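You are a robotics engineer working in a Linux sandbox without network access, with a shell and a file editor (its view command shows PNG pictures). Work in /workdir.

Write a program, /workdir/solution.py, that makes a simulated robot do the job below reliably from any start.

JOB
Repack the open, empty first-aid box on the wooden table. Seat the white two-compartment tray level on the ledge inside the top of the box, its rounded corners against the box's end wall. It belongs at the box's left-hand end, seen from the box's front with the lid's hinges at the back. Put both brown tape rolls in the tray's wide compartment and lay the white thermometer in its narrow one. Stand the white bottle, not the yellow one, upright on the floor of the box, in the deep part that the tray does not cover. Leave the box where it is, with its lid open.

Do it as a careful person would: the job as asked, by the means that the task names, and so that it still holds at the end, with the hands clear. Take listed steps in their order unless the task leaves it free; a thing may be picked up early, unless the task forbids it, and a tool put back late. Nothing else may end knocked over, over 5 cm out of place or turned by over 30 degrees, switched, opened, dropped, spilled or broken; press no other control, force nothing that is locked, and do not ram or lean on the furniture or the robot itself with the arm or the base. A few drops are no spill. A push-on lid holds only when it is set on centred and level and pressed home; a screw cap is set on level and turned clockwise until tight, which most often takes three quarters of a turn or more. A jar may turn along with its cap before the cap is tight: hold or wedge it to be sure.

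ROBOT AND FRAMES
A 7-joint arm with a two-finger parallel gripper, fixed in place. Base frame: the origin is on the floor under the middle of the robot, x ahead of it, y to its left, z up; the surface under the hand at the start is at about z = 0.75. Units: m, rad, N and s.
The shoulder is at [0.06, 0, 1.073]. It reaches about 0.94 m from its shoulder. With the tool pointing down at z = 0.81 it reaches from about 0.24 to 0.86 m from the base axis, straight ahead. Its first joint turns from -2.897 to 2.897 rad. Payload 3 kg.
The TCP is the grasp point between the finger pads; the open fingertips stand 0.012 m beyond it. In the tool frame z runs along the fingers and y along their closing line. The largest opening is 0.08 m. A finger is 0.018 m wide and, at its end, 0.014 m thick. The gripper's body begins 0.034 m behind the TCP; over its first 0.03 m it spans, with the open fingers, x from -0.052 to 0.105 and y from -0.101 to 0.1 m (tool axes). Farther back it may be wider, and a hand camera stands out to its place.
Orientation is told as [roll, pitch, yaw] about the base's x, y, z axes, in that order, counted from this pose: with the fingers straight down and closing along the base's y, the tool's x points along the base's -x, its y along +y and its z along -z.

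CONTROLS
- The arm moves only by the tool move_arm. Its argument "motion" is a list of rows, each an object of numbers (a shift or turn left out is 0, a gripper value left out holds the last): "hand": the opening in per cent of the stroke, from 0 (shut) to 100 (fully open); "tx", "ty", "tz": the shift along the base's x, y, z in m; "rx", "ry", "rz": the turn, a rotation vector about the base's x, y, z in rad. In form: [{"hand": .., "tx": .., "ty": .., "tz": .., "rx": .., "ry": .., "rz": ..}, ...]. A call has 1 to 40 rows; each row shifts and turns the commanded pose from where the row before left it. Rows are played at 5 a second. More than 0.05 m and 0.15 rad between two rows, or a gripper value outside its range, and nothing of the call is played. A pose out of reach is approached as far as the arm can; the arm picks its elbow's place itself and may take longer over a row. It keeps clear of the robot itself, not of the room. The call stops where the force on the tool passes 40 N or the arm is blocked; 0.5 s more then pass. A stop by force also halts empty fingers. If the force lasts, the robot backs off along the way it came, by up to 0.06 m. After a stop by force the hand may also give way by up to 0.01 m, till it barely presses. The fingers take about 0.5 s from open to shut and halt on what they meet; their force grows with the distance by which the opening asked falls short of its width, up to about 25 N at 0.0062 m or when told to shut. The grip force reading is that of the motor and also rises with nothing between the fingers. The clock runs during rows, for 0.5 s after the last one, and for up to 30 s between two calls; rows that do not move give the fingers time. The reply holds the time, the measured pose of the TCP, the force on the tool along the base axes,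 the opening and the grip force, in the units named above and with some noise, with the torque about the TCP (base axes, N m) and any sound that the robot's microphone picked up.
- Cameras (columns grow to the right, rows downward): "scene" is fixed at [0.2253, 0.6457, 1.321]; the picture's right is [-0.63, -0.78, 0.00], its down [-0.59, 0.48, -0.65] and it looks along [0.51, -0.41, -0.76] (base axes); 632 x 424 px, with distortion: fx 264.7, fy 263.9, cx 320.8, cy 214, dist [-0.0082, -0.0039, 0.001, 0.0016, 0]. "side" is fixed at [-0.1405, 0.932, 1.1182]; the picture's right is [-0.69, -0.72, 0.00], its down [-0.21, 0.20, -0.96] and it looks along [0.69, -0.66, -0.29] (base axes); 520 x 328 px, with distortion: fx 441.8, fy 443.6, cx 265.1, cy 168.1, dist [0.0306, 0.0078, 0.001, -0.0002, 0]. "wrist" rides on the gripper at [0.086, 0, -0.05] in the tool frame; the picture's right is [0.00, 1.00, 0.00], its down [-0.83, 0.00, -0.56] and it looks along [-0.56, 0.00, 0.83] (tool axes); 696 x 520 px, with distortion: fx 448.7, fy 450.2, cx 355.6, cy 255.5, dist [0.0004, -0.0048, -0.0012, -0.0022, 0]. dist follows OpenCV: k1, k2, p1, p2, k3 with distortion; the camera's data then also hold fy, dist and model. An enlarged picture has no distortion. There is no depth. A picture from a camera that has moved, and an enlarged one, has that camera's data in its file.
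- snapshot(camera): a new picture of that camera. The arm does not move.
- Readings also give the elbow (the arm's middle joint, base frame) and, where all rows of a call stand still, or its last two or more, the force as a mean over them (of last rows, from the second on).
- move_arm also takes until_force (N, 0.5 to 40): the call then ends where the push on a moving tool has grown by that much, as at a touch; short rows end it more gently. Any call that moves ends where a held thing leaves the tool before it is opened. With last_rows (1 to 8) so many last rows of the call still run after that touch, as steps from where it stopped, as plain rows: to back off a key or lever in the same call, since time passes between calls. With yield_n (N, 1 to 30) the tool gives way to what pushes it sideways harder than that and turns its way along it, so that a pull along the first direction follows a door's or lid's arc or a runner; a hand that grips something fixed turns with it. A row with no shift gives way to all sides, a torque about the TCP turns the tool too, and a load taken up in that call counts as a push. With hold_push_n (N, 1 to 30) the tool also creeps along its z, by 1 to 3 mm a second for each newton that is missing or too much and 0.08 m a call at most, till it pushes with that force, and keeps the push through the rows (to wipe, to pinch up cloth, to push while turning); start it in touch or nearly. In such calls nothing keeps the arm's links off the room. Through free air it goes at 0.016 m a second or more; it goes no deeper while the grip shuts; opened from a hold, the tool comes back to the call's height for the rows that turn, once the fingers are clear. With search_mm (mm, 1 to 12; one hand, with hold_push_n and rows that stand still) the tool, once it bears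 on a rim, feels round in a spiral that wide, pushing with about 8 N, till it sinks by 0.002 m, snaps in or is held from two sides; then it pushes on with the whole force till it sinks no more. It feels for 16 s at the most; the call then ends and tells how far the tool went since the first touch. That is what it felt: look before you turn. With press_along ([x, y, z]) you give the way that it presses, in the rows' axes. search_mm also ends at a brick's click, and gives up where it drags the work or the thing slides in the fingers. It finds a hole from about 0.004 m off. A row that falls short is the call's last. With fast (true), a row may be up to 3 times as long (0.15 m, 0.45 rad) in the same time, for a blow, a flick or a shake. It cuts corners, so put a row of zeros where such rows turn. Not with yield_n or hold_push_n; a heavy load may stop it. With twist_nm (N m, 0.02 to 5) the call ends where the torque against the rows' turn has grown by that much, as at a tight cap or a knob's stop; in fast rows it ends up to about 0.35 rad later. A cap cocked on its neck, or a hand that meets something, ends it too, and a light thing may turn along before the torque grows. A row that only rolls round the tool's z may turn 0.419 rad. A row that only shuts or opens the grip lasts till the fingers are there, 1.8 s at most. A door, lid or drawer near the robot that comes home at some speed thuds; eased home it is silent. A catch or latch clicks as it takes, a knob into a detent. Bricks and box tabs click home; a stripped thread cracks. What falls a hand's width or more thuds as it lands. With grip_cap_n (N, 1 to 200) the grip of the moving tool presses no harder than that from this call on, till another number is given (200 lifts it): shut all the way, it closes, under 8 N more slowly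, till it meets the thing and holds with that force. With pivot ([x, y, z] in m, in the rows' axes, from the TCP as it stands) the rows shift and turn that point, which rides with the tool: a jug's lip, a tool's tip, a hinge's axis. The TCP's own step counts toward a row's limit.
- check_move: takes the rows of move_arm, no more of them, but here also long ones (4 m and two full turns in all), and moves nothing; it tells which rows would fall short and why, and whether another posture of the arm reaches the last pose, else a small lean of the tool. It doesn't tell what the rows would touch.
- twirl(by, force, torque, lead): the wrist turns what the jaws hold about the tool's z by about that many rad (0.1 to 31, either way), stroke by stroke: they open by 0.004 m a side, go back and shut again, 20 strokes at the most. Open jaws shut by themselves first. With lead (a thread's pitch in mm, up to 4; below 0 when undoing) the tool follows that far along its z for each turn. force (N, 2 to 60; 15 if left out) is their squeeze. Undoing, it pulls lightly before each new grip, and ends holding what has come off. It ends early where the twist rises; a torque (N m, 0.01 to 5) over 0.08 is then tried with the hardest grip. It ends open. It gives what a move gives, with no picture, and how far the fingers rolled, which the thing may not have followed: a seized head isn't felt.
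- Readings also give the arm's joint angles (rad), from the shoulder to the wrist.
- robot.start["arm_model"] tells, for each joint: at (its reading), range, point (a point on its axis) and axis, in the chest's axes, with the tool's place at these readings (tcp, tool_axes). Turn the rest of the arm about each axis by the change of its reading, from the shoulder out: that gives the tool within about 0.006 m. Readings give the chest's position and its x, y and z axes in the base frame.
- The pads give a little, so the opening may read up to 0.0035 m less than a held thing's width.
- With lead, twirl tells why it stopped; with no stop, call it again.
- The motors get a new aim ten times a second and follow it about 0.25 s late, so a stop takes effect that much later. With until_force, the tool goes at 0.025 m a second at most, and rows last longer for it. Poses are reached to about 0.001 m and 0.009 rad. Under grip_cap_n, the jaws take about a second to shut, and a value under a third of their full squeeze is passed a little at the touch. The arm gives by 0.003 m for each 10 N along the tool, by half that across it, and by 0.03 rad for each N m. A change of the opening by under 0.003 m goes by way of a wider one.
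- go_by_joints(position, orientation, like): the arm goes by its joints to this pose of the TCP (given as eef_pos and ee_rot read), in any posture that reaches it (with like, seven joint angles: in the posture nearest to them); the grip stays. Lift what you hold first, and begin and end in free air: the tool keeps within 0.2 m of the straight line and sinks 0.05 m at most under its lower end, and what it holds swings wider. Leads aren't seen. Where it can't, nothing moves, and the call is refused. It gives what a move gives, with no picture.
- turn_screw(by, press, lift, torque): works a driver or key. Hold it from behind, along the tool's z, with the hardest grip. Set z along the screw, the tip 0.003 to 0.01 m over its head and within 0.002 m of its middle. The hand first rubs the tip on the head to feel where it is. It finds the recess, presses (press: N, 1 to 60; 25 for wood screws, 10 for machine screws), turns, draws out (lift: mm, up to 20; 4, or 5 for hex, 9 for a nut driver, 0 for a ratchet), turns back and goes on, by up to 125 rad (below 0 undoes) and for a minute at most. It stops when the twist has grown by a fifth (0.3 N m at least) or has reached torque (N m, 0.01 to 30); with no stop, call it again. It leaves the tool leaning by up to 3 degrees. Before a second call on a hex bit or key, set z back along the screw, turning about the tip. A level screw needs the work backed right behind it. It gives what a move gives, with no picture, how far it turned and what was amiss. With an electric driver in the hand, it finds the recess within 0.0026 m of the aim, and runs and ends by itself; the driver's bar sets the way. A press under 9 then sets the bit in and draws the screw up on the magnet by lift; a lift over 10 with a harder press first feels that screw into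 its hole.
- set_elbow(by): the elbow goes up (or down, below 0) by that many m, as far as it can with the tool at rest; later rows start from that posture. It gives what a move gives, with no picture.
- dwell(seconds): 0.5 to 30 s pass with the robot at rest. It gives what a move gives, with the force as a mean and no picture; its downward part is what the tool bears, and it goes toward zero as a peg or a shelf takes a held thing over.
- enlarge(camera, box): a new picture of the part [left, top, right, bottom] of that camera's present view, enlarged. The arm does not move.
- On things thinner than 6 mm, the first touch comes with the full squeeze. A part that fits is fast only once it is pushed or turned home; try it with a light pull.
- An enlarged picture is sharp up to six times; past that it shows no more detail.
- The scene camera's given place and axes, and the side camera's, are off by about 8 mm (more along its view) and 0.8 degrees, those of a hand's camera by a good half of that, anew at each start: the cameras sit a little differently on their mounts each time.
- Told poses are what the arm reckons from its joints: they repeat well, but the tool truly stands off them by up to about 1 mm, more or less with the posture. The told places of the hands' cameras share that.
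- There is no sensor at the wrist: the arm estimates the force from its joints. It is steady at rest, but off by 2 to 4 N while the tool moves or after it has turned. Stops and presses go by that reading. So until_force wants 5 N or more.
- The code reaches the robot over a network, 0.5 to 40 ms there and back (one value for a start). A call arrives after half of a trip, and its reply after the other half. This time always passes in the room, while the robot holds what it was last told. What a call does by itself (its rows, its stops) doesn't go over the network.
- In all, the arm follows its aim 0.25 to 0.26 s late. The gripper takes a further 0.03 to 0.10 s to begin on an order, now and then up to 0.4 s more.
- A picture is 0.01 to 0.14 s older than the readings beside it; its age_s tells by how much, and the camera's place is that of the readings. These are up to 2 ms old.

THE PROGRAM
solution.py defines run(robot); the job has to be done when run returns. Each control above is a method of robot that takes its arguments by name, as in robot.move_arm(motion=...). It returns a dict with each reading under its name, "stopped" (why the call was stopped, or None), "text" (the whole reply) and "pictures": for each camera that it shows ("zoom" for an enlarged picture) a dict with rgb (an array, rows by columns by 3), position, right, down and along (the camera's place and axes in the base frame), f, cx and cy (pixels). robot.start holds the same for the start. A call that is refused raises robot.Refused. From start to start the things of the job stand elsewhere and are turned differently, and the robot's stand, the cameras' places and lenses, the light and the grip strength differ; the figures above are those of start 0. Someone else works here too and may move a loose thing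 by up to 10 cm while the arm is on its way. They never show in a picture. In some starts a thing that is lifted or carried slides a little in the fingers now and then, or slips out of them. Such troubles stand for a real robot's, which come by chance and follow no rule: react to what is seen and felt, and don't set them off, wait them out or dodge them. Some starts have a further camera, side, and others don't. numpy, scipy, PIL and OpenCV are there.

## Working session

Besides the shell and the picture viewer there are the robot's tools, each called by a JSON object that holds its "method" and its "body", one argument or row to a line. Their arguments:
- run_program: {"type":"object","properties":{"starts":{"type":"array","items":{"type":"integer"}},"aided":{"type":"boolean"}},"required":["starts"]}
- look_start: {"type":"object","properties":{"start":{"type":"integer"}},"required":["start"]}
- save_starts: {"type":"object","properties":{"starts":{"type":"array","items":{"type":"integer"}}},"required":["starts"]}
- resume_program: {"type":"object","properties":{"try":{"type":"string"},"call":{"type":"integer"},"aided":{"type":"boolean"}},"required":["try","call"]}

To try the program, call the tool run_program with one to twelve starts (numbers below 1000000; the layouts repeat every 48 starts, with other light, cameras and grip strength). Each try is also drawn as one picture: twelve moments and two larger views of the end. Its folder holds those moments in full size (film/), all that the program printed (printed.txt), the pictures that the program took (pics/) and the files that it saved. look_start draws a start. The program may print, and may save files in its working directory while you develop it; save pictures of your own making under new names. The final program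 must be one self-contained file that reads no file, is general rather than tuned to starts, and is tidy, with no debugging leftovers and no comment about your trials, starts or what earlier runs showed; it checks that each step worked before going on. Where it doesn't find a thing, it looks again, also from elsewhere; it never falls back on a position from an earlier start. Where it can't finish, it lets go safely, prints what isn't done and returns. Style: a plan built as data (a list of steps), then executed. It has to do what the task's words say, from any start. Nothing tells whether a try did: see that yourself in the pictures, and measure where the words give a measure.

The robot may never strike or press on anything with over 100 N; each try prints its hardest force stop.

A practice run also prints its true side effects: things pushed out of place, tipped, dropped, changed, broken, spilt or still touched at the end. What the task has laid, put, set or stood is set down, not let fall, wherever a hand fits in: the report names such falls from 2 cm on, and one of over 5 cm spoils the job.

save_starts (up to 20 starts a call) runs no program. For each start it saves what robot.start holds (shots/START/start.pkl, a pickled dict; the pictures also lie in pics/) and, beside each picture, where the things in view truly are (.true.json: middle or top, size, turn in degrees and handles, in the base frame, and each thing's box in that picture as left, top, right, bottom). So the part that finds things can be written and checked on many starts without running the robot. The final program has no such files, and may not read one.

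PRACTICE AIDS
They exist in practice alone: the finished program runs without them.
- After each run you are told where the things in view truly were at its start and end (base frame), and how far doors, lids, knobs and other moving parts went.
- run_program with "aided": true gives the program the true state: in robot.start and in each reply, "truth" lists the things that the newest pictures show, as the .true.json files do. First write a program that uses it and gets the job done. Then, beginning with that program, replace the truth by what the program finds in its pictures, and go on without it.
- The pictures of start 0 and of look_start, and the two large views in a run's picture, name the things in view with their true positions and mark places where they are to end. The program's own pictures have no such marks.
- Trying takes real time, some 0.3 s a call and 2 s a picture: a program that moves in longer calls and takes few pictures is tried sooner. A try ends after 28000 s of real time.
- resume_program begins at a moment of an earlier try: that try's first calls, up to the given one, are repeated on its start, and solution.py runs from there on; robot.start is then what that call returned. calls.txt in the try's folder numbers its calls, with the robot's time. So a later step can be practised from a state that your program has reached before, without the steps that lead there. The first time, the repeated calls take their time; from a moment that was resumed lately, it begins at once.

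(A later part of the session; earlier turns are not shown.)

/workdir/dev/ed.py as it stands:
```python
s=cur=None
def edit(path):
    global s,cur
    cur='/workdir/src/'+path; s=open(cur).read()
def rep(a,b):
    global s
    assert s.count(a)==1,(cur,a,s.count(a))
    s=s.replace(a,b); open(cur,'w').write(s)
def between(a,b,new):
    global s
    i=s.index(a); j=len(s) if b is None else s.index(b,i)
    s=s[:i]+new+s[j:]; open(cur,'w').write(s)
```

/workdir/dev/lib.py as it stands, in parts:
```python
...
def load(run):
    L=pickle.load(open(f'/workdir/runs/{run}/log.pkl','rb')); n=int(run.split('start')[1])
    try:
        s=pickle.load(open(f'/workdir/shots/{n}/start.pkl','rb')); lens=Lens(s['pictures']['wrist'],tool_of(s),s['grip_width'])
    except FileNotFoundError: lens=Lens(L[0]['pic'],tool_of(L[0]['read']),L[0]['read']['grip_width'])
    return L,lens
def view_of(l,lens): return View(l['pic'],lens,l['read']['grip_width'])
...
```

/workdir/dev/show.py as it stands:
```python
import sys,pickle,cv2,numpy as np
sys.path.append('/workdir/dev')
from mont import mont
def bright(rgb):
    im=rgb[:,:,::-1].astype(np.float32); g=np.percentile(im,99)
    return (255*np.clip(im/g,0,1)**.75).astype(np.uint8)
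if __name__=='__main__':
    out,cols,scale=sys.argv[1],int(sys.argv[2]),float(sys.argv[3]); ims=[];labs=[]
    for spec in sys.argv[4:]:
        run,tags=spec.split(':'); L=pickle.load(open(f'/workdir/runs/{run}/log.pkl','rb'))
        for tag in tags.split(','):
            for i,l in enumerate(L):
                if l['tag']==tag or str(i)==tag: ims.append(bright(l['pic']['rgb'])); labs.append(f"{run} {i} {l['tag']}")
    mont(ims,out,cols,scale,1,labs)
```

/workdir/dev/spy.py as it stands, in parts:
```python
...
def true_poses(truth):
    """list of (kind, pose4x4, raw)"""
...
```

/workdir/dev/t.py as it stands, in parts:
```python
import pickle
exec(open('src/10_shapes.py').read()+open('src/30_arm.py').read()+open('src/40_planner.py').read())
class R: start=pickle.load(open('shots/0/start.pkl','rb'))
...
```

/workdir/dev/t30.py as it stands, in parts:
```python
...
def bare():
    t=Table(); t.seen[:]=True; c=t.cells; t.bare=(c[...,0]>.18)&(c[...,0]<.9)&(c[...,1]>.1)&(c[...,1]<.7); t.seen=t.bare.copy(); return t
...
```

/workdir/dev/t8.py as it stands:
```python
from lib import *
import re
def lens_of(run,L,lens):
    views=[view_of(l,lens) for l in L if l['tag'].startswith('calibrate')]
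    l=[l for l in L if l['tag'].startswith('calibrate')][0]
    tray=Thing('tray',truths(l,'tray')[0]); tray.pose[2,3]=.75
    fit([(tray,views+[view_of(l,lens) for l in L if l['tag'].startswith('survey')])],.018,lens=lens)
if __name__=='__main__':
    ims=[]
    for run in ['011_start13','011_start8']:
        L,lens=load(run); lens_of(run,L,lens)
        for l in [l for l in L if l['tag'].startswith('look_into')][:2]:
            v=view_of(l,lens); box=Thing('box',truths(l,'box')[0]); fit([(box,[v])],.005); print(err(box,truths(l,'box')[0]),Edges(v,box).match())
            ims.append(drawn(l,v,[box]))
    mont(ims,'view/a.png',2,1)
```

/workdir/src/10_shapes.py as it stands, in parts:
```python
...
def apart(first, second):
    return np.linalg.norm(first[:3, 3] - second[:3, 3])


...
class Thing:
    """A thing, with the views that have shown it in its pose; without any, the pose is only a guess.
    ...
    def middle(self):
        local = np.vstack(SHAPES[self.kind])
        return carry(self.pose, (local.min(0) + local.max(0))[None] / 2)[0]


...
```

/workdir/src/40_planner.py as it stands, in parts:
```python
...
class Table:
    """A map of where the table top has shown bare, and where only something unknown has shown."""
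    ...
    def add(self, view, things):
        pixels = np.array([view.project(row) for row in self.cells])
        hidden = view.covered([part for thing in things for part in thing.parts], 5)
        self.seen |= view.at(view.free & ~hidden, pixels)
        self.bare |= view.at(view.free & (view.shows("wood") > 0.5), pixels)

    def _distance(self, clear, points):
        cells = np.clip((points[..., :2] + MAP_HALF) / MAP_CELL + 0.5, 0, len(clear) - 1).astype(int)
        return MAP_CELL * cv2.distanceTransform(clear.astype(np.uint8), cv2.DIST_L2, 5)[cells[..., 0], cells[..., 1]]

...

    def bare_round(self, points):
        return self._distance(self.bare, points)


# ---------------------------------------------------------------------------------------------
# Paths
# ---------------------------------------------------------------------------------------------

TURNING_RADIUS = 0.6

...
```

```bash
cd /workdir/dev; python3 - <<'PYEOF'
import ed
ed.edit('40_planner.py')
ed.rep('''    def bare_round(self, points):
        return self._distance(self.bare, points)
''','''    def bare_round(self, points):
        return self._distance(self.bare, points)

    def to_edge(self, points):
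        solid = cv2.erode(self.bare.astype(np.uint8), np.ones((7, 7), np.uint8))
        if solid.any():
            cv2.fillConvexPoly(solid, cv2.convexHull(cv2.findNonZero(solid)), 1)
        return self._distance(solid, points)
''')
PYEOF
cat > t35.py <<'PYEOF'
from lib import *
from t14 import lens_for
def table_of(run):
    L,lens=load(run); table=Table(); seen=[]
    first=[l for l in L if l['tag'].startswith(('survey','calibrate')) and l['call']<45]
    for l in first:
        for k,T,r in true_poses(l['truth']):
            if not any(k==a.kind and apart(T,a.pose)<.005 for a in seen): T[2,3]=.75; seen.append(Thing(k,T,[1]))
    for l in first: table.add(view_of(l,lens),seen)
    return table,seen,L
if __name__=='__main__':
  ims=[]
  for f in sorted(glob.glob('/workdir/runs/029*/log.pkl')+glob.glob('/workdir/runs/030*/log.pkl')):
    run=f.split('/')[-2]; table,seen,L=table_of(run)
    print(run,[(t.kind[:4],int(100*table.to_edge(t.middle[None])[0])) for t in seen if t.kind!='box'])
    im=np.zeros(table.bare.shape+(3,),np.uint8); im[table.seen]=(90,0,0); im[table.to_edge(table.cells)>0]=(0,0,160); im[table.bare]=(200,170,60)
    for t in seen: cv2.circle(im,tuple(int(x) for x in ((t.middle[:2]+1.1)/.004)[::-1]),4,(255,255,255),-1)
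    cv2.circle(im,(275,275),4,(0,255,0),-1)
    ims.append(cv2.resize(im,(275,275),interpolation=cv2.INTER_AREA))
  cv2.imwrite('/workdir/view/a.png',np.vstack([np.hstack(ims[k:k+6]) for k in range(0,18,6)])[...,::-1])
PYEOF
python3 t35.py
```

```text
029_start56 [('tray', 31), ('roll', 6), ('roll', 22), ('ther', 19), ('bott', 16)]
029_start58 [('tray', 34), ('roll', 12), ('roll', 9), ('ther', 4), ('bott', 8)]
029_start64 [('tray', 33), ('roll', 25), ('roll', 0), ('ther', 6), ('bott', 9)]
029_start65 [('tray', 34), ('roll', 14), ('roll', 8), ('ther', 14), ('bott', 11)]
029_start66 [('tray', 33), ('roll', 0), ('roll', 18), ('ther', 10), ('bott', 11)]
029_start67 [('tray', 33), ('roll', 9), ('roll', 10), ('ther', 7), ('bott', 9)]
029_start68 [('tray', 31), ('roll', 16), ('roll', 1), ('ther', 10), ('bott', 10)]
029_start69 [('tray', 34), ('roll', 21), ('roll', 2), ('ther', 13), ('bott', 2)]
029_start71 [('tray', 34), ('roll', 21), ('roll', 12), ('ther', 8), ('bott', 9)]
029_start72 [('tray', 32), ('roll', 0), ('roll', 0), ('ther', 19), ('bott', 12)]
029_start73 [('tray', 30), ('roll', 1), ('roll', 4), ('ther', 11), ('bott', 4)]
029_start78 [('tray', 27), ('roll', 26), ('roll', 23), ('ther', 9), ('bott', 16)]
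030_start101 [('tray', 30), ('roll', 6), ('roll', 24), ('ther', 13), ('bott', 4)]
030_start104 [('tray', 31), ('roll', 6), ('roll', 22), ('ther', 18), ('bott', 15)]
030_start109 [('tray', 31), ('roll', 0), ('roll', 21), ('ther', 5), ('bott', 3)]
030_start110 [('tray', 27), ('roll', 3), ('roll', 3), ('ther', 5), ('bott', 20)]
030_start115 [('tray', 32), ('roll', 9), ('roll', 10), ('ther', 6), ('bott', 9)]
030_start118 [('tray', 30), ('roll', 9), ('roll', 9), ('ther', 7), ('bott', 11)]
030_start122 [('tray', 29), ('roll', 9), ('roll', 10), ('ther', 8), ('bott', 4)]
030_start123 [('tray', 31), ('roll', 30), ('roll', 7), ('ther', 5), ('bott', 6)]
030_start124 [('tray', 26), ('roll', 16), ('roll', 7), ('ther', 7), ('bott', 19)]
030_start125 [('tray', 30), ('roll', 25), ('roll', 6), ('ther', 2), ('bott', 17)]
030_start127 [('tray', 34), ('roll', 4), ('roll', 4), ('ther', 5), ('bott', 23)]
030_start99 [('tray', 32), ('roll', 16), ('roll', 12), ('ther', 14), ('bott', 21)]
```

View /workdir/view/a.png

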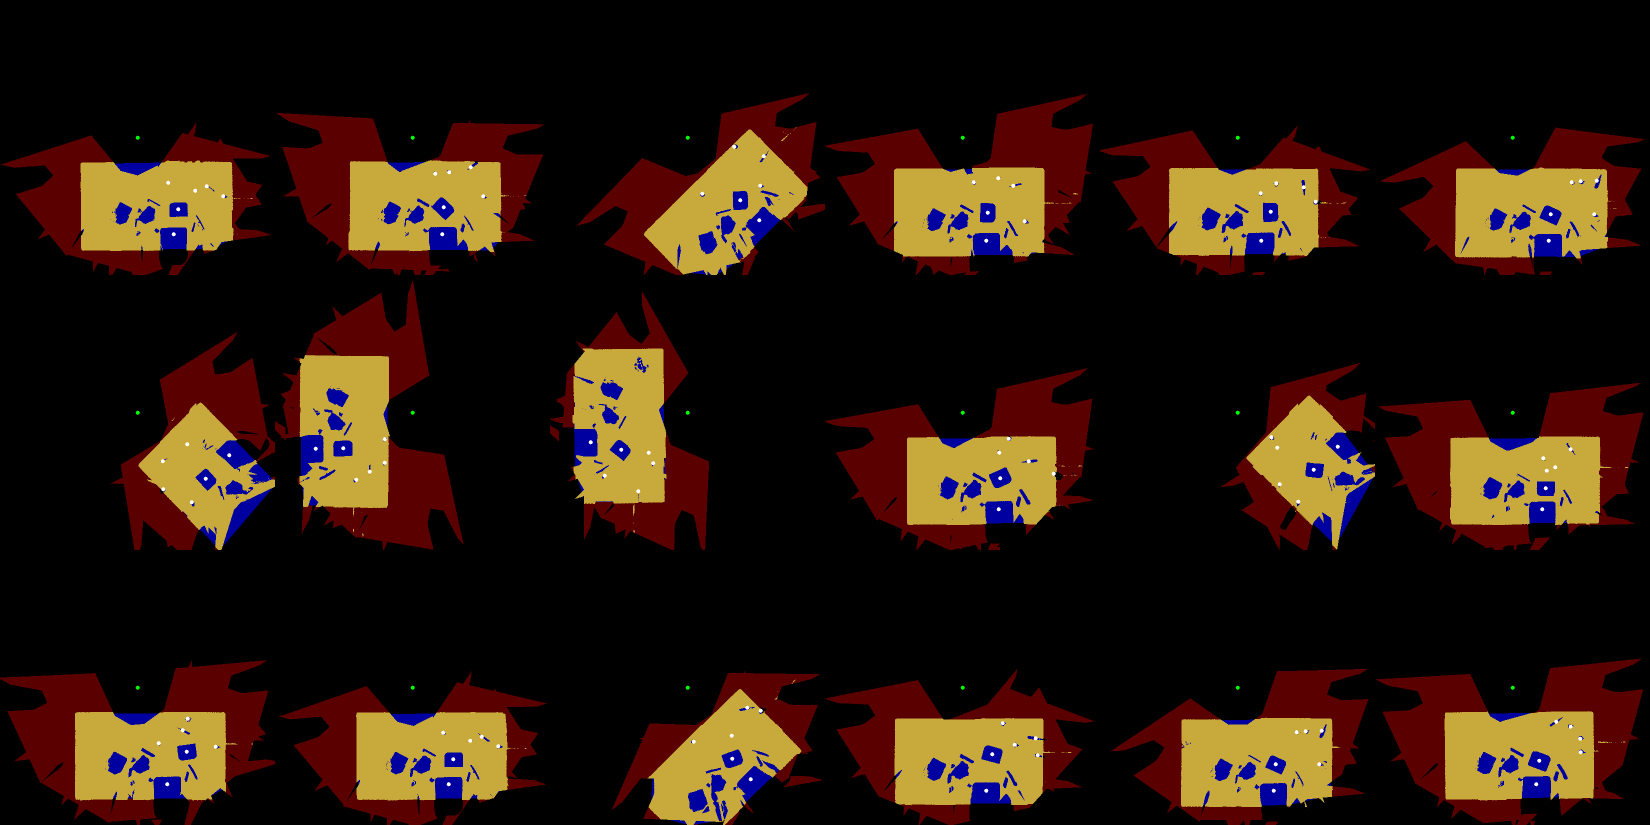

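```bash
cd /workdir && diff solution.py dev/final_v2.py && echo same && wc -l src/*.py && cat src/60_handling.py src/70_plan.py
```

```text
same
  231 src/10_shapes.py
  133 src/30_arm.py
  406 src/40_planner.py
  420 src/45_vision.py
  220 src/50_scene.py
  199 src/60_handling.py
  163 src/70_plan.py
 1772 total


# ---------------------------------------------------------------------------------------------
# Taking things up and setting them down
# ---------------------------------------------------------------------------------------------

NEAR, LOOSE, CARRYING_ROOM = 0.045, 0.015, 0.028
OVERTRAVEL, SLIDE_LIMIT, STOPPING_WAY = 0.002, 0.015, 0.05
OFF_WALL, PAST_WALL = 0.004, 0.0015


def holds(arm, grips):
    return max(grips.width - 0.004, 0.0008) < arm.width < grips.width + 0.003


def laden(arm, thing, move):
    """Points on the hand and on the thing in it, in the tool frame."""
    outline = np.vstack([evenly(part, 4 * len(part)) for part in SHAPES[thing.kind]] + SHAPES[thing.kind])
    return np.vstack([hand_points(arm.width)[0], carry(inverse(move.grip), outline)])


def carry_to(scene, thing, move, end):
    """Carry the held thing clear over everything; the thermometer so high that it may come to dangle."""
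    body = laden(scene.arm, thing, move)
    if thing.kind == "thermometer":
        tip = carry(inverse(move.grip), np.array([[THERMOMETER_TIP - CARRYING_ROOM / 2, 0, 0]]))[0]
        swung = [(np.sign(tip[0]) * np.cos(angle), 0, np.sin(angle)) for angle in rad(np.arange(20, 111, 15))]
        body = np.vstack([body, np.linalg.norm(tip) * np.array(swung)])
    scene.arm.go(*route(scene.arm, scene.room(thing), end, body, CARRYING_ROOM))
    scene.arm.raise_elbow()


def check_unmoved(scene, thing, least):
    """Stop if the thing no longer shows where the fingers are going; returns the view."""
    view = scene.snap()
    seen = scene.refit(thing, view, 0.005)
    in_view = len(Edges(view, thing).points) > 50
    if in_view and (scene.match(seen, view) < least or apart(seen.pose, thing.pose) > 0.007):
        raise Setback(f"the {thing.kind} has moved")
    return view


def check_unswung(scene, thermometer, move):
    """Stop if the thermometer's blue parts show that it has turned or slid between the pads."""
    near = move.view.covered(thermometer.parts, 25)
    before, now = (gaussian_filter1d((view.shows("blue") * near).sum(1), 30) for view in (move.view, scene.snap()))
    if np.minimum(before, now).sum() + 100 < 0.68 * (np.maximum(before, now).sum() + 100):
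        raise Setback("the thermometer has shifted in the fingers")


def approach(scene, name, plan):
    """Come over a thing and see it from there; returns the move to make and how well the thing showed."""
    arm, thing = scene.arm, scene.things[name]
    move = plan(0.2)
    for _ in range(4):
        if move is None:
            break
        scene.travel(backed(move.start @ move.grip, RISES[thing.kind][0]))
        view = scene.snap()
        if not scene.sight(name, view, thing):
            break
        scene.map_table([view])
        move = plan(2.0)
        hover = None if move is None else backed(move.start @ move.grip, RISES[thing.kind][0])
        if move and apart(hover, arm.aim) < 0.015 and np.linalg.norm(turn_between(hover, arm.aim)) < 0.2:
            return move, scene.match(thing, view)
    raise Setback(f"the {name} is not where it was")


def take(scene, thing, move, match):
    arm, grip = scene.arm, move.start @ move.grip
    arm.settle(backed(grip, NEAR))
    check_unmoved(scene, thing, 0.6 * match)
    arm.grip(move.grips.opening)
    if arm.feel_down(grip) > 0.003:
        raise Setback(f"the fingers met something at the {thing.kind}")
    move.view = check_unmoved(scene, thing, 0.5 * match)
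    arm.grip(0.0, rows=2)
    if not holds(arm, move.grips):
        raise Setback(f"the fingers missed the {thing.kind}")
    aside = way_out(scene.room(thing), shifted(grip, z=LOOSE), laden(arm, thing, move))
    move.start, grip = shifted(move.start, *aside), shifted(grip, *aside)
    arm.go(*[shifted(grip, z=LOOSE)] * (2 if aside.any() else 0), shifted(grip, z=RISES[thing.kind][0]), row_shift=0.02)


def set_down(scene, thing, move, goal):
    """Carry the held thing to a pose and lower it till it rests; the tray then slides to the box's end wall."""
    arm, end = scene.arm, goal @ move.grip
    seating = thing.kind == "tray" and scene.in_box(Thing("tray", goal))
    aside = goal[:2, 0] * seating
    carry_to(scene, thing, move, shifted(end, *OFF_WALL * aside, RISES[thing.kind][1]))
    if thing.kind == "thermometer":
        check_unswung(scene, thing, move)
    arm.settle(shifted(end, *OFF_WALL * aside, NEAR))
    if not holds(arm, move.grips):
        raise Setback(f"the {thing.kind} slipped out")
    left = arm.feel_down(shifted(end, *OFF_WALL * aside, -OVERTRAVEL))
    if left > SLIDE_LIMIT:
        arm.follow([shifted(arm.pose, z=NEAR)])
        raise Setback(f"the {thing.kind} met something on its way down")
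    if seating:
        arm.go(shifted(end, *OFF_WALL * aside, left), shifted(end, *-PAST_WALL * aside, left), row_shift=0.003)
        arm.feel_down(shifted(end, *-PAST_WALL * aside, -OVERTRAVEL))
    thing.pose, thing.askew, thing.fallen = goal, False, False
    if thing.kind == "thermometer" and scene.in_box(thing):
        thing.pose = pose(*goal[:2, 3], TABLE_Z + BOX_LEDGE + TRAY_FLOOR, heading(goal))


def lay_back(scene, thermometer, move):
    """Return the thermometer in an arc about its tip, which lays it flat however far it hangs from the pads."""
    arm, grip, room = scene.arm, move.start @ move.grip, scene.room(thermometer)
    length, body = THERMOMETER_TIP - move.grip[0, 3], laden(arm, thermometer, move)
    arc = np.array([shifted(grip, *length * (1 - np.cos(angle)) * move.start[:2, 0], length * np.sin(angle))
                    for angle in rad(np.arange(0, 81, 10))])
    free = (arm.slack(shifted(arc, z=0.03)) > 0) & (room.spare(arc, body) > 0)
    arc = arc[:1 + np.cumprod(free[1:]).sum()][::-1]
    carry_to(scene, thermometer, move, shifted(arc[0], z=0.03))
    arm.follow(arc, row_shift=0.01, until_force=2 * TOUCH_N)


def let_go(scene, thing, move):
    """Open the fingers no wider than there is room for, and rise clear."""
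    arm = scene.arm
    arm.grip(max(move.grips.release, min(arm.width + 0.006, STROKE)), rows=3)
    arm.follow([shifted(arm.aim, z=np.clip(ABOVE_LID - arm.aim[2, 3], 0, RISES[thing.kind][1]))], row_shift=0.02)


def transfer(scene, name, plan):
    """Take a thing to a goal. If that fails with the thing in hand, it is put back."""
    arm, thing = scene.arm, scene.things[name]
    move = None
    try:
        move, match = approach(scene, name, plan)
        scene.box_checked = False
        take(scene, thing, move, match)
        set_down(scene, thing, move, move.goal)
    except Exception:
        if move is not None and arm.opening == 0:
            put_back(scene, thing, move)
        raise
    finally:
        thing.views = []
        if move is not None:
            let_go(scene, thing, move)


def put_back(scene, thing, move):
    arm = scene.arm
    try:
        if holds(arm, move.grips):
            if thing.kind == "thermometer":
                lay_back(scene, thing, move)
            else:
                set_down(scene, thing, move, move.start)
            return
    except Setback:
        if holds(arm, move.grips):
            arm.feel_down(shifted(arm.pose, z=(move.start @ move.grip)[2, 3] - arm.pose[2, 3]))
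    held = arm.pose @ inverse(move.grip)
    back = move.start[:2, 3] - held[:2, 3]
    thing.pose = pose(*held[:2, 3] + unit(back) * min(np.linalg.norm(back), STOPPING_WAY), TABLE_Z, heading(held))
    thing.askew, thing.fallen = False, True


def planner(scene, name, goals, without=()):
    """Plans a thing's move to one of its goals, from where it then is."""
    def plan(turn_cost):
        thing = scene.things[name]
        room = scene.room(thing, *without)
        return best_move(scene.arm, room, thing, grips_on(thing), goals(scene.things, thing), turn_cost)
    return plan


def parking_planner(scene, name, goals=None):
    """Plans a thing's move to a bare place on the table: one that leads on to its goals, or else one out of the way."""
    arm, thing = scene.arm, scene.things[name]
    room = scene.room(thing)
    stops = parking_goals(arm, room, thing, 0.11 if goals is None else 0.05)
    if goals is not None:
        stops = leading_on(arm, room, thing, stops, goals(scene.things, thing))
    return lambda turn_cost: best_move(arm, room, thing, grips_on(thing, parking=True), stops, turn_cost)


def make_room(scene, name, goals):
    """Where no grip leads to the goal, park what is in the way, or the thing itself for another grip."""
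    thing = scene.things[name]
    others = [key for key in KINDS if key not in ("box", name) and scene.knows(key)]
    loose = [key for key in others if not scene.in_box(scene.things[key])]
    near = [key for key in loose if np.linalg.norm(scene.things[key].middle - thing.middle) < 0.2]
    in_way = [key for key in near if planner(scene, name, goals, [scene.things[key]])(0.2)]
    for key in [name] * (name == "thermometer") + in_way + [name] + near:
        plan = parking_planner(scene, key, goals if key == name else None)
        if plan(0.2):
            transfer(scene, key, plan)
            scene.things[key].parked = True
            scene.search(key)
            return
    thing.views = []
    raise Setback(f"no grip on the {name}")


# ---------------------------------------------------------------------------------------------
# Steps
# ---------------------------------------------------------------------------------------------

def find_tray(scene):
    """The tray also serves to calibrate the camera, at first from high up."""
    scene.survey()
    for _, tray in scene.candidates("tray"):
        tray.views = [view for view in scene.overview if len(Edges(view, tray).points) > 40]
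        if scene.calibrate(tray, [(-90, 0.4), (90, 0.4)], 0.018):
            scene.things["tray"] = tray
            scene.overview += tray.views[-2:]
            return
        scene.lens.error = np.eye(4)
    raise Setback("the tray does not show")


def calibrate_closely(scene):
    if not scene.knows("tray"):
        scene.search("tray")
    tray = scene.things["tray"]
    if not scene.calibrate(tray, [(175, 0.26), (85, 0.26), (0, 0.22)], 0.008):
        tray.views = []
        raise Setback("the views of the tray disagree")
    scene.calibrated = True
    scene.overview += tray.views[-3:]


def take_stock(scene):
    """Find the small things, note the yellow bottle as an obstacle, and map the rest of the table."""
    for name in KINDS:
        try:
            if not scene.knows(name):
                scene.search(name)
        except Setback as why:
            print(f"Setback: {why}.")
    view = max(scene.overview, key=lambda view: (view.shows("yellow") * view.free).sum(), default=None)
    if view is not None and (view.shows("yellow") * view.free).sum() > 200:
        pixel = np.median(np.argwhere(view.shows("yellow") * view.free > 0.5), 0)[None, ::-1]
        spot = view.on_level(pixel, TABLE_Z + 0.04)[0, :2]
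        scene.things["yellow bottle"] = Thing("yellow bottle", pose(*spot, TABLE_Z))
    scene.map_table(scene.overview)
    scene.overview = []


def pack(name, goals, scene):
    """One go at getting a thing to its place; each starts from what has been seen last.

    What has fallen into its place is set down there anew, unless the fingers cannot get at it."""
    missing = [key for key in ("box", "tray", name) if not scene.knows(key)]
    if missing:
        scene.search(missing[0])
    elif not scene.box_checked:
        scene.look_into_box()
    elif planner(scene, name, goals)(0.2):
        transfer(scene, name, planner(scene, name, goals))
        scene.look_into_box()
    elif scene.things[name].fallen:
        scene.things[name].fallen = False
    else:
        make_room(scene, name, goals)


def withdraw(scene):
    arm = scene.arm
    bearing = arm.bearing(arm.pose[:3, 3])
    scene.travel(hand_pose(arm.point_at(bearing, 0.42, ABOVE_LID + 0.03), bearing))


# ---------------------------------------------------------------------------------------------
# Checks
# ---------------------------------------------------------------------------------------------

def seen_in(scene, name, holder):
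    """A thing as last seen, in the frame of the box or the tray; None if either is unknown or it has just fallen."""
    if scene.knows(name) and scene.knows(holder) and not scene.things[name].fallen:
        return Thing(KINDS[name], inverse(scene.things[holder].pose) @ scene.things[name].pose)
    return None


def tray_seated(scene):
    tray = seen_in(scene, "tray", "box")
    return tray is not None and (apart(tray.pose, pose(SEAT_X, 0, BOX_LEDGE)) < 0.004 and tilt(tray.pose) < rad(3)
                                 and abs(heading(tray.pose)) < rad(4))


def in_compartment(name, left, right, scene):
    thing = seen_in(scene, name, "tray")
    if thing is None:
        return False
    low, high = thing.points.min(0), thing.points.max(0)
    return bool(left - 0.002 < low[0] and high[0] < right + 0.002 and max(-low[1], high[1]) < TRAY_HALF[1] + 0.001
                and abs(low[2] - TRAY_FLOOR) < 0.005)


def bottle_stands(scene):
    bottle = seen_in(scene, "bottle", "box")
    return bottle is not None and bool(bottle.upright and SEAT_X + TRAY_HALF[0] < bottle.middle[0] < BOX_WELL[0]
                                       and abs(bottle.middle[1]) < BOX_WELL[1] and bottle.pose[2, 3] < 0.01)


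def hand_clear(scene):
    return scene.arm.pose[2, 3] > ABOVE_LID and scene.arm.radius(scene.arm.pose[:3, 3]) < 0.45


# ---------------------------------------------------------------------------------------------
# The plan
# ---------------------------------------------------------------------------------------------

@dataclass
class Step:
    """An action is repeated till its check holds; a vital step that stays undone ends the job."""
    text: str
    action: Callable
    check: Callable
    vital: bool = False
    goes: int = 3


def packing(text, name, goals, check, vital=False):
    return Step(text, partial(pack, name, goals), check, vital, goes=18)


PREPARATION = [
    Step("find the tray", find_tray, lambda scene: "tray" in scene.things, vital=True),
    Step("find the box", lambda scene: scene.search("box"), lambda scene: scene.knows("box"), vital=True),
    Step("calibrate the camera", calibrate_closely, lambda scene: scene.calibrated, vital=True),
    Step("take stock of the table", take_stock, lambda scene: scene.table.bare.any()),
]
PACKING = [
    packing("seat the tray at the box's left end", "tray", seat_goals, tray_seated, vital=True),
    packing("put the first roll in the wide compartment", "first roll", roll_goals,
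            partial(in_compartment, "first roll", -TRAY_HALF[0], DIVIDER_X)),
    packing("put the second roll in the wide compartment", "second roll", roll_goals,
            partial(in_compartment, "second roll", -TRAY_HALF[0], DIVIDER_X)),
    packing("lay the thermometer in the narrow compartment", "thermometer", thermometer_goals,
            partial(in_compartment, "thermometer", DIVIDER_X, TRAY_HALF[0])),
    packing("stand the white bottle in the deep part of the box", "bottle", bottle_goals, bottle_stands),
]
LEAVING = Step("take the hand clear", withdraw, hand_clear)


def execute(scene, step):
    for _ in range(step.goes):
        if step.check(scene):
            break
        try:
            step.action(scene)
        except (Setback, scene.arm.robot.Refused, ValueError, cv2.error) as why:
            print(f"Setback: {why}.")
    return step.check(scene)


def run(robot):
    scene = Scene(robot)
    for step in PREPARATION + PACKING + PACKING:
        if not execute(scene, step) and step.vital:
            break
    execute(scene, LEAVING)
    undone = [step.text for step in PACKING + [LEAVING] if not step.check(scene)]
    print("Not done: " + "; ".join(undone) + "." if undone else "The box is packed.")
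```

```bash
cd /workdir && cat src/50_scene.py
```

```text
# ---------------------------------------------------------------------------------------------
# The scene: what is known of the things, and the looking that it takes
# ---------------------------------------------------------------------------------------------

ABOVE_LID = TABLE_Z + 0.31
SURVEY_STEP, SURVEY_LIMIT = rad(35), 2.75
SURVEYS = [(0.31, 1.13, rad(-4)), (0.40, 1.12, rad(10)), (0.33, 1.09, rad(-16))]
LIKELY, FAIR, CREDIBLE, SURE = 0.25, 0.45, 0.55, 0.68
KINDS = {"box": "box", "tray": "tray", "first roll": "roll", "second roll": "roll",
         "thermometer": "thermometer", "bottle": "bottle"}


def over(holder, point, margin=0.0):
    """Whether a point lies over the box or the tray."""
    half = BOX_OUTER[:2] if holder.kind == "box" else TRAY_HALF
    return bool(np.all(abs(carry(inverse(holder.pose), point[None])[0, :2]) < np.add(half, margin)))


class Scene:
    def __init__(self, robot):
        self.arm = Arm(robot)
        self.lens = Lens(robot.start["pictures"]["wrist"], self.arm.pose, self.arm.width)
        self.things, self.table = {}, Table()
        self.overview, self.surveys = [], 0
        self.calibrated = self.box_checked = False

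    def knows(self, name):
        return name in self.things and bool(self.things[name].views)

    def room(self, *without):
        return Room([thing for thing in self.things.values() if thing not in without], self.table)

    def in_box(self, thing):
        return thing.kind != "box" and "box" in self.things and over(self.things["box"], thing.middle)

    def holders(self, thing):
        return [self.things[name] for name in ("box", "tray") if self.in_box(thing) and self.knows(name)]

    def snap(self):
        self.arm.rest()
        picture = self.arm.robot.snapshot(camera="wrist")["pictures"]["wrist"]
        return View(picture, self.lens, self.arm.width)

    def travel(self, end):
        self.arm.go(*route(self.arm, self.room(), end, hand_points(STROKE)[0]), opening=STROKE)
        self.arm.raise_elbow()

    def look(self, point, distance, yaw=None, lean=0.0):
        """A view of a point, as nearly from the wanted side as reach, room and the line of sight allow."""
        arm, options = self.arm, []
        yaw = arm.bearing(point) if yaw is None else yaw
        for turn, more_lean, farther in product(range(-165, 181, 15), (0, -10, 10, 20, 30), np.arange(0, 0.17, 0.04)):
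            tool = hand_pose((0, 0, 0), yaw + rad(turn), lean + rad(more_lean))
            tool[:3, 3] = point - carry(tool @ self.lens.seat, (distance + farther) * np.array([[0, -0.1, 1]]))[0]
            options.append((tool, abs(turn) / 30 + abs(more_lean) / 15 + farther / 0.05))
        poses, costs = unzipped(options)
        usable = (arm.slack(poses) > 0.03) & (self.knows("box") | (poses[:, 2, 3] > ABOVE_LID))
        usable[usable] = self.room().spare(poses[usable], hand_points(STROKE)[0]) > 0.03
        if not usable.any():
            raise Setback("no place to look from")
        poses, costs = poses[usable], costs[usable]
        sight = point + np.linspace(0.25, 0.9, 14)[:, None, None] * ((poses @ self.lens.seat)[:, :3, 3] - point)
        blocked = self.room().distance(sight.reshape(-1, 3)).reshape(14, -1).min(0) < 0.012
        self.travel(poses[np.argmin(costs + 3 * blocked)])
        return self.snap()

    def survey(self):
        """Sweep over the table to both its ends, each time from other places."""
        arm = self.arm
        radius, z, lean = SURVEYS[self.surveys % len(SURVEYS)]
        self.surveys += 1
        self.overview = []
        middle = arm.bearing(self.things["box"].middle if "box" in self.things else arm.pose[:3, 3])
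        for side, first in ((1, 0), (-1, 1)):
            for bearing in middle + side * SURVEY_STEP * np.arange(first, 6):
                if abs(bearing) > SURVEY_LIMIT:
                    break
                self.travel(hand_pose(arm.point_at(bearing, radius, z), bearing, lean))
                self.overview.append(self.snap())
                if np.array_split(self.overview[-1].shows("wood"), 4, 1)[::side][-1].mean() < 0.06:
                    break

    def plausible(self, name, thing, level=TABLE_Z):
        """Whether a find is neither another known thing nor in a place where nothing can rest at its level."""
        if thing.kind != "box" and self.in_box(thing) != (level > TABLE_Z):
            return False
        return all(np.linalg.norm(other.middle - thing.middle) > 0.028 for key, other in self.things.items()
                   if key != name and other.views and other.kind not in ("box", "tray"))

    def candidates(self, name):
        """What the overview shows that may be a thing, the likeliest first."""
        found = sorted((entry for view in self.overview for entry in find(view, KINDS[name])), key=lambda e: -e[0])
        kept = []
        for score, thing in found:
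            if score > LIKELY and self.plausible(name, thing) and all(
                    np.linalg.norm(thing.middle - other.middle) > 0.03 for _, other in kept):
                kept.append((score, thing))
        return kept[:3]

    def match(self, thing, view):
        return Edges(view, thing, self.holders(thing), self.in_box(thing)).match()

    def refit(self, thing, view, reach):
        """A copy of a thing, moved onto the edges in a view."""
        copy = replace(thing, views=[view])
        fit([(copy, [view])], reach, self.holders(thing), self.in_box(thing))
        return copy

    def levels(self, name, point):
        """The heights at which a thing may have come to rest near a point."""
        if name == "box" or not self.knows("box") or not over(self.things["box"], point, 0.12):
            return [TABLE_Z]
        if name == "tray":
            return [TABLE_Z]
        tray = [BOX_LEDGE + TRAY_FLOOR, BOX_LEDGE + TRAY_RIM] if self.in_box(self.things["tray"]) else []
        return TABLE_Z + np.array([0.0, BOX_FLOOR] + tray)

    def sight(self, name, view, guess, within=0.15):
        """Take a thing's pose from a view, at a guess or else near it; False if it does not show there."""
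        best = self.refit(guess, view, 0.006)
        score = self.match(best, view) * (likeness(view, best.kind, best.pose[None])[0] > 0.1)
        if (score < SURE or guess.fallen and not guess.views) and not guess.askew:
            for level in self.levels(name, guess.middle):
                holders = [self.things[key] for key in ("box", "tray") if level > TABLE_Z and self.knows(key)]
                for likely, thing in find(view, guess.kind, level, guess.middle, within, holders):
                    match = self.match(thing, view) - 0.05
                    if likely > LIKELY and match > score and self.plausible(name, thing, level):
                        best, score = thing, match
        if score < FAIR:
            return False
        if apart(best.pose, guess.pose) < 0.004 and np.linalg.norm(turn_between(best.pose, guess.pose)) < 0.05:
            joint = replace(best, views=guess.views[-5:] + [view])
            fit([(joint, joint.views)], 0.002, self.holders(best), self.in_box(best))
            best = joint if self.match(joint, view) > score - 0.15 else best
        self.note(name, best)
        return True

    def note(self, name, thing):
        known = self.things.setdefault(name, thing)
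        known.pose, known.views, known.askew = thing.pose, thing.views, thing.askew

    def sight_askew(self, name, views, guess):
        """Take a thing's pose from several views, however it lies near a guess; False if it does not show there."""
        holders = [self.things[key] for key in ("box", "tray") if key != name and self.knows(key)]
        best, score = None, CREDIBLE
        for turn, height in product((0, np.pi), (0.02, 0.075)):
            start = pose(*guess.pose[:2, 3], TABLE_Z + height, heading(guess.pose) + turn)
            found = find_askew(views, Thing(guess.kind, start), holders)
            match = min(Edges(view, found, holders).match() for view in views)
            if match > score:
                best, score = found, match
        if best is None:
            return False
        for level in TABLE_Z, TABLE_Z + BOX_LEDGE:
            if tilt(best.pose) < rad(2) and abs(best.pose[2, 3] - level) < 0.002:
                best = Thing(best.kind, pose(*best.pose[:2, 3], level, heading(best.pose)), views)
        self.note(name, best)
        return True

    def look_round(self, name, guess, distance, within):
        """Look for a thing at a guess, if need be from a second side."""
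        views = []
        for turn in (0, 100):
            views.append(self.look(guess.middle, distance, self.arm.bearing(guess.middle) + rad(turn)))
            if name != "tray" and self.sight(name, views[-1], guess, within):
                return True
        return name == "tray" and self.sight_askew(name, views, guess)

    def search(self, name):
        """Find a thing: round its last place, in the overview, and then in a new one."""
        lost = self.things.get(name)
        if lost is not None and self.look_round(name, lost, 0.36, 0.3):
            return
        candidates = [] if lost else self.candidates(name)
        if not candidates:
            self.survey()
        for score, thing in candidates or self.candidates(name):
            if score > SURE and name not in ("box", "tray"):
                self.note(name, thing)
                return
            if self.look_round(name, thing, 0.3, 0.05):
                return
        self.overview = []
        raise Setback(f"the {name} does not show")

    def calibrate(self, tray, looks, reach):
        """Fit the camera's seat and the tray to more views of it, from all sides; True if they all agree."""
        bearing = self.arm.bearing(tray.middle)
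        views = [self.look(tray.middle, distance, bearing + rad(turn)) for turn, distance in looks]
        turned = Thing("tray", tray.pose @ pose(yaw=np.pi))
        fit([(tray, tray.views + views)], reach, lens=self.lens)
        fit([(turned, views)], reach)
        own, other = ([Edges(view, thing).match() for view in views] for thing in (tray, turned))
        tray.views += views
        if sum(other) > sum(own):
            tray.pose = turned.pose
            fit([(tray, tray.views)], reach, lens=self.lens)
        return min(Edges(view, tray).match() for view in views) > 0.8

    def look_into_box(self):
        """Bring the box, and all that is thought to be in it, up to date."""
        box = self.things["box"]
        opening = carry(box.pose, np.array([[0, -0.01, 0.09]]))[0]
        view = self.look(opening, 0.26, heading(box.pose) + np.pi / 2, rad(-10))
        inside, before = [name for name in KINDS if name in self.things and self.in_box(self.things[name])], box.pose
        if not self.sight("box", view, box):
            box.views = []
        for name in inside:
            thing = self.things[name]
            if apart(box.pose, before) > 0.002:
                thing.pose, thing.views = box.pose @ inverse(before) @ thing.pose, []
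            if not self.sight(name, view, thing):
                thing.views = []
        self.box_checked = True

    def map_table(self, views):
        for view in views:
            self.table.add(view, self.things.values())
```

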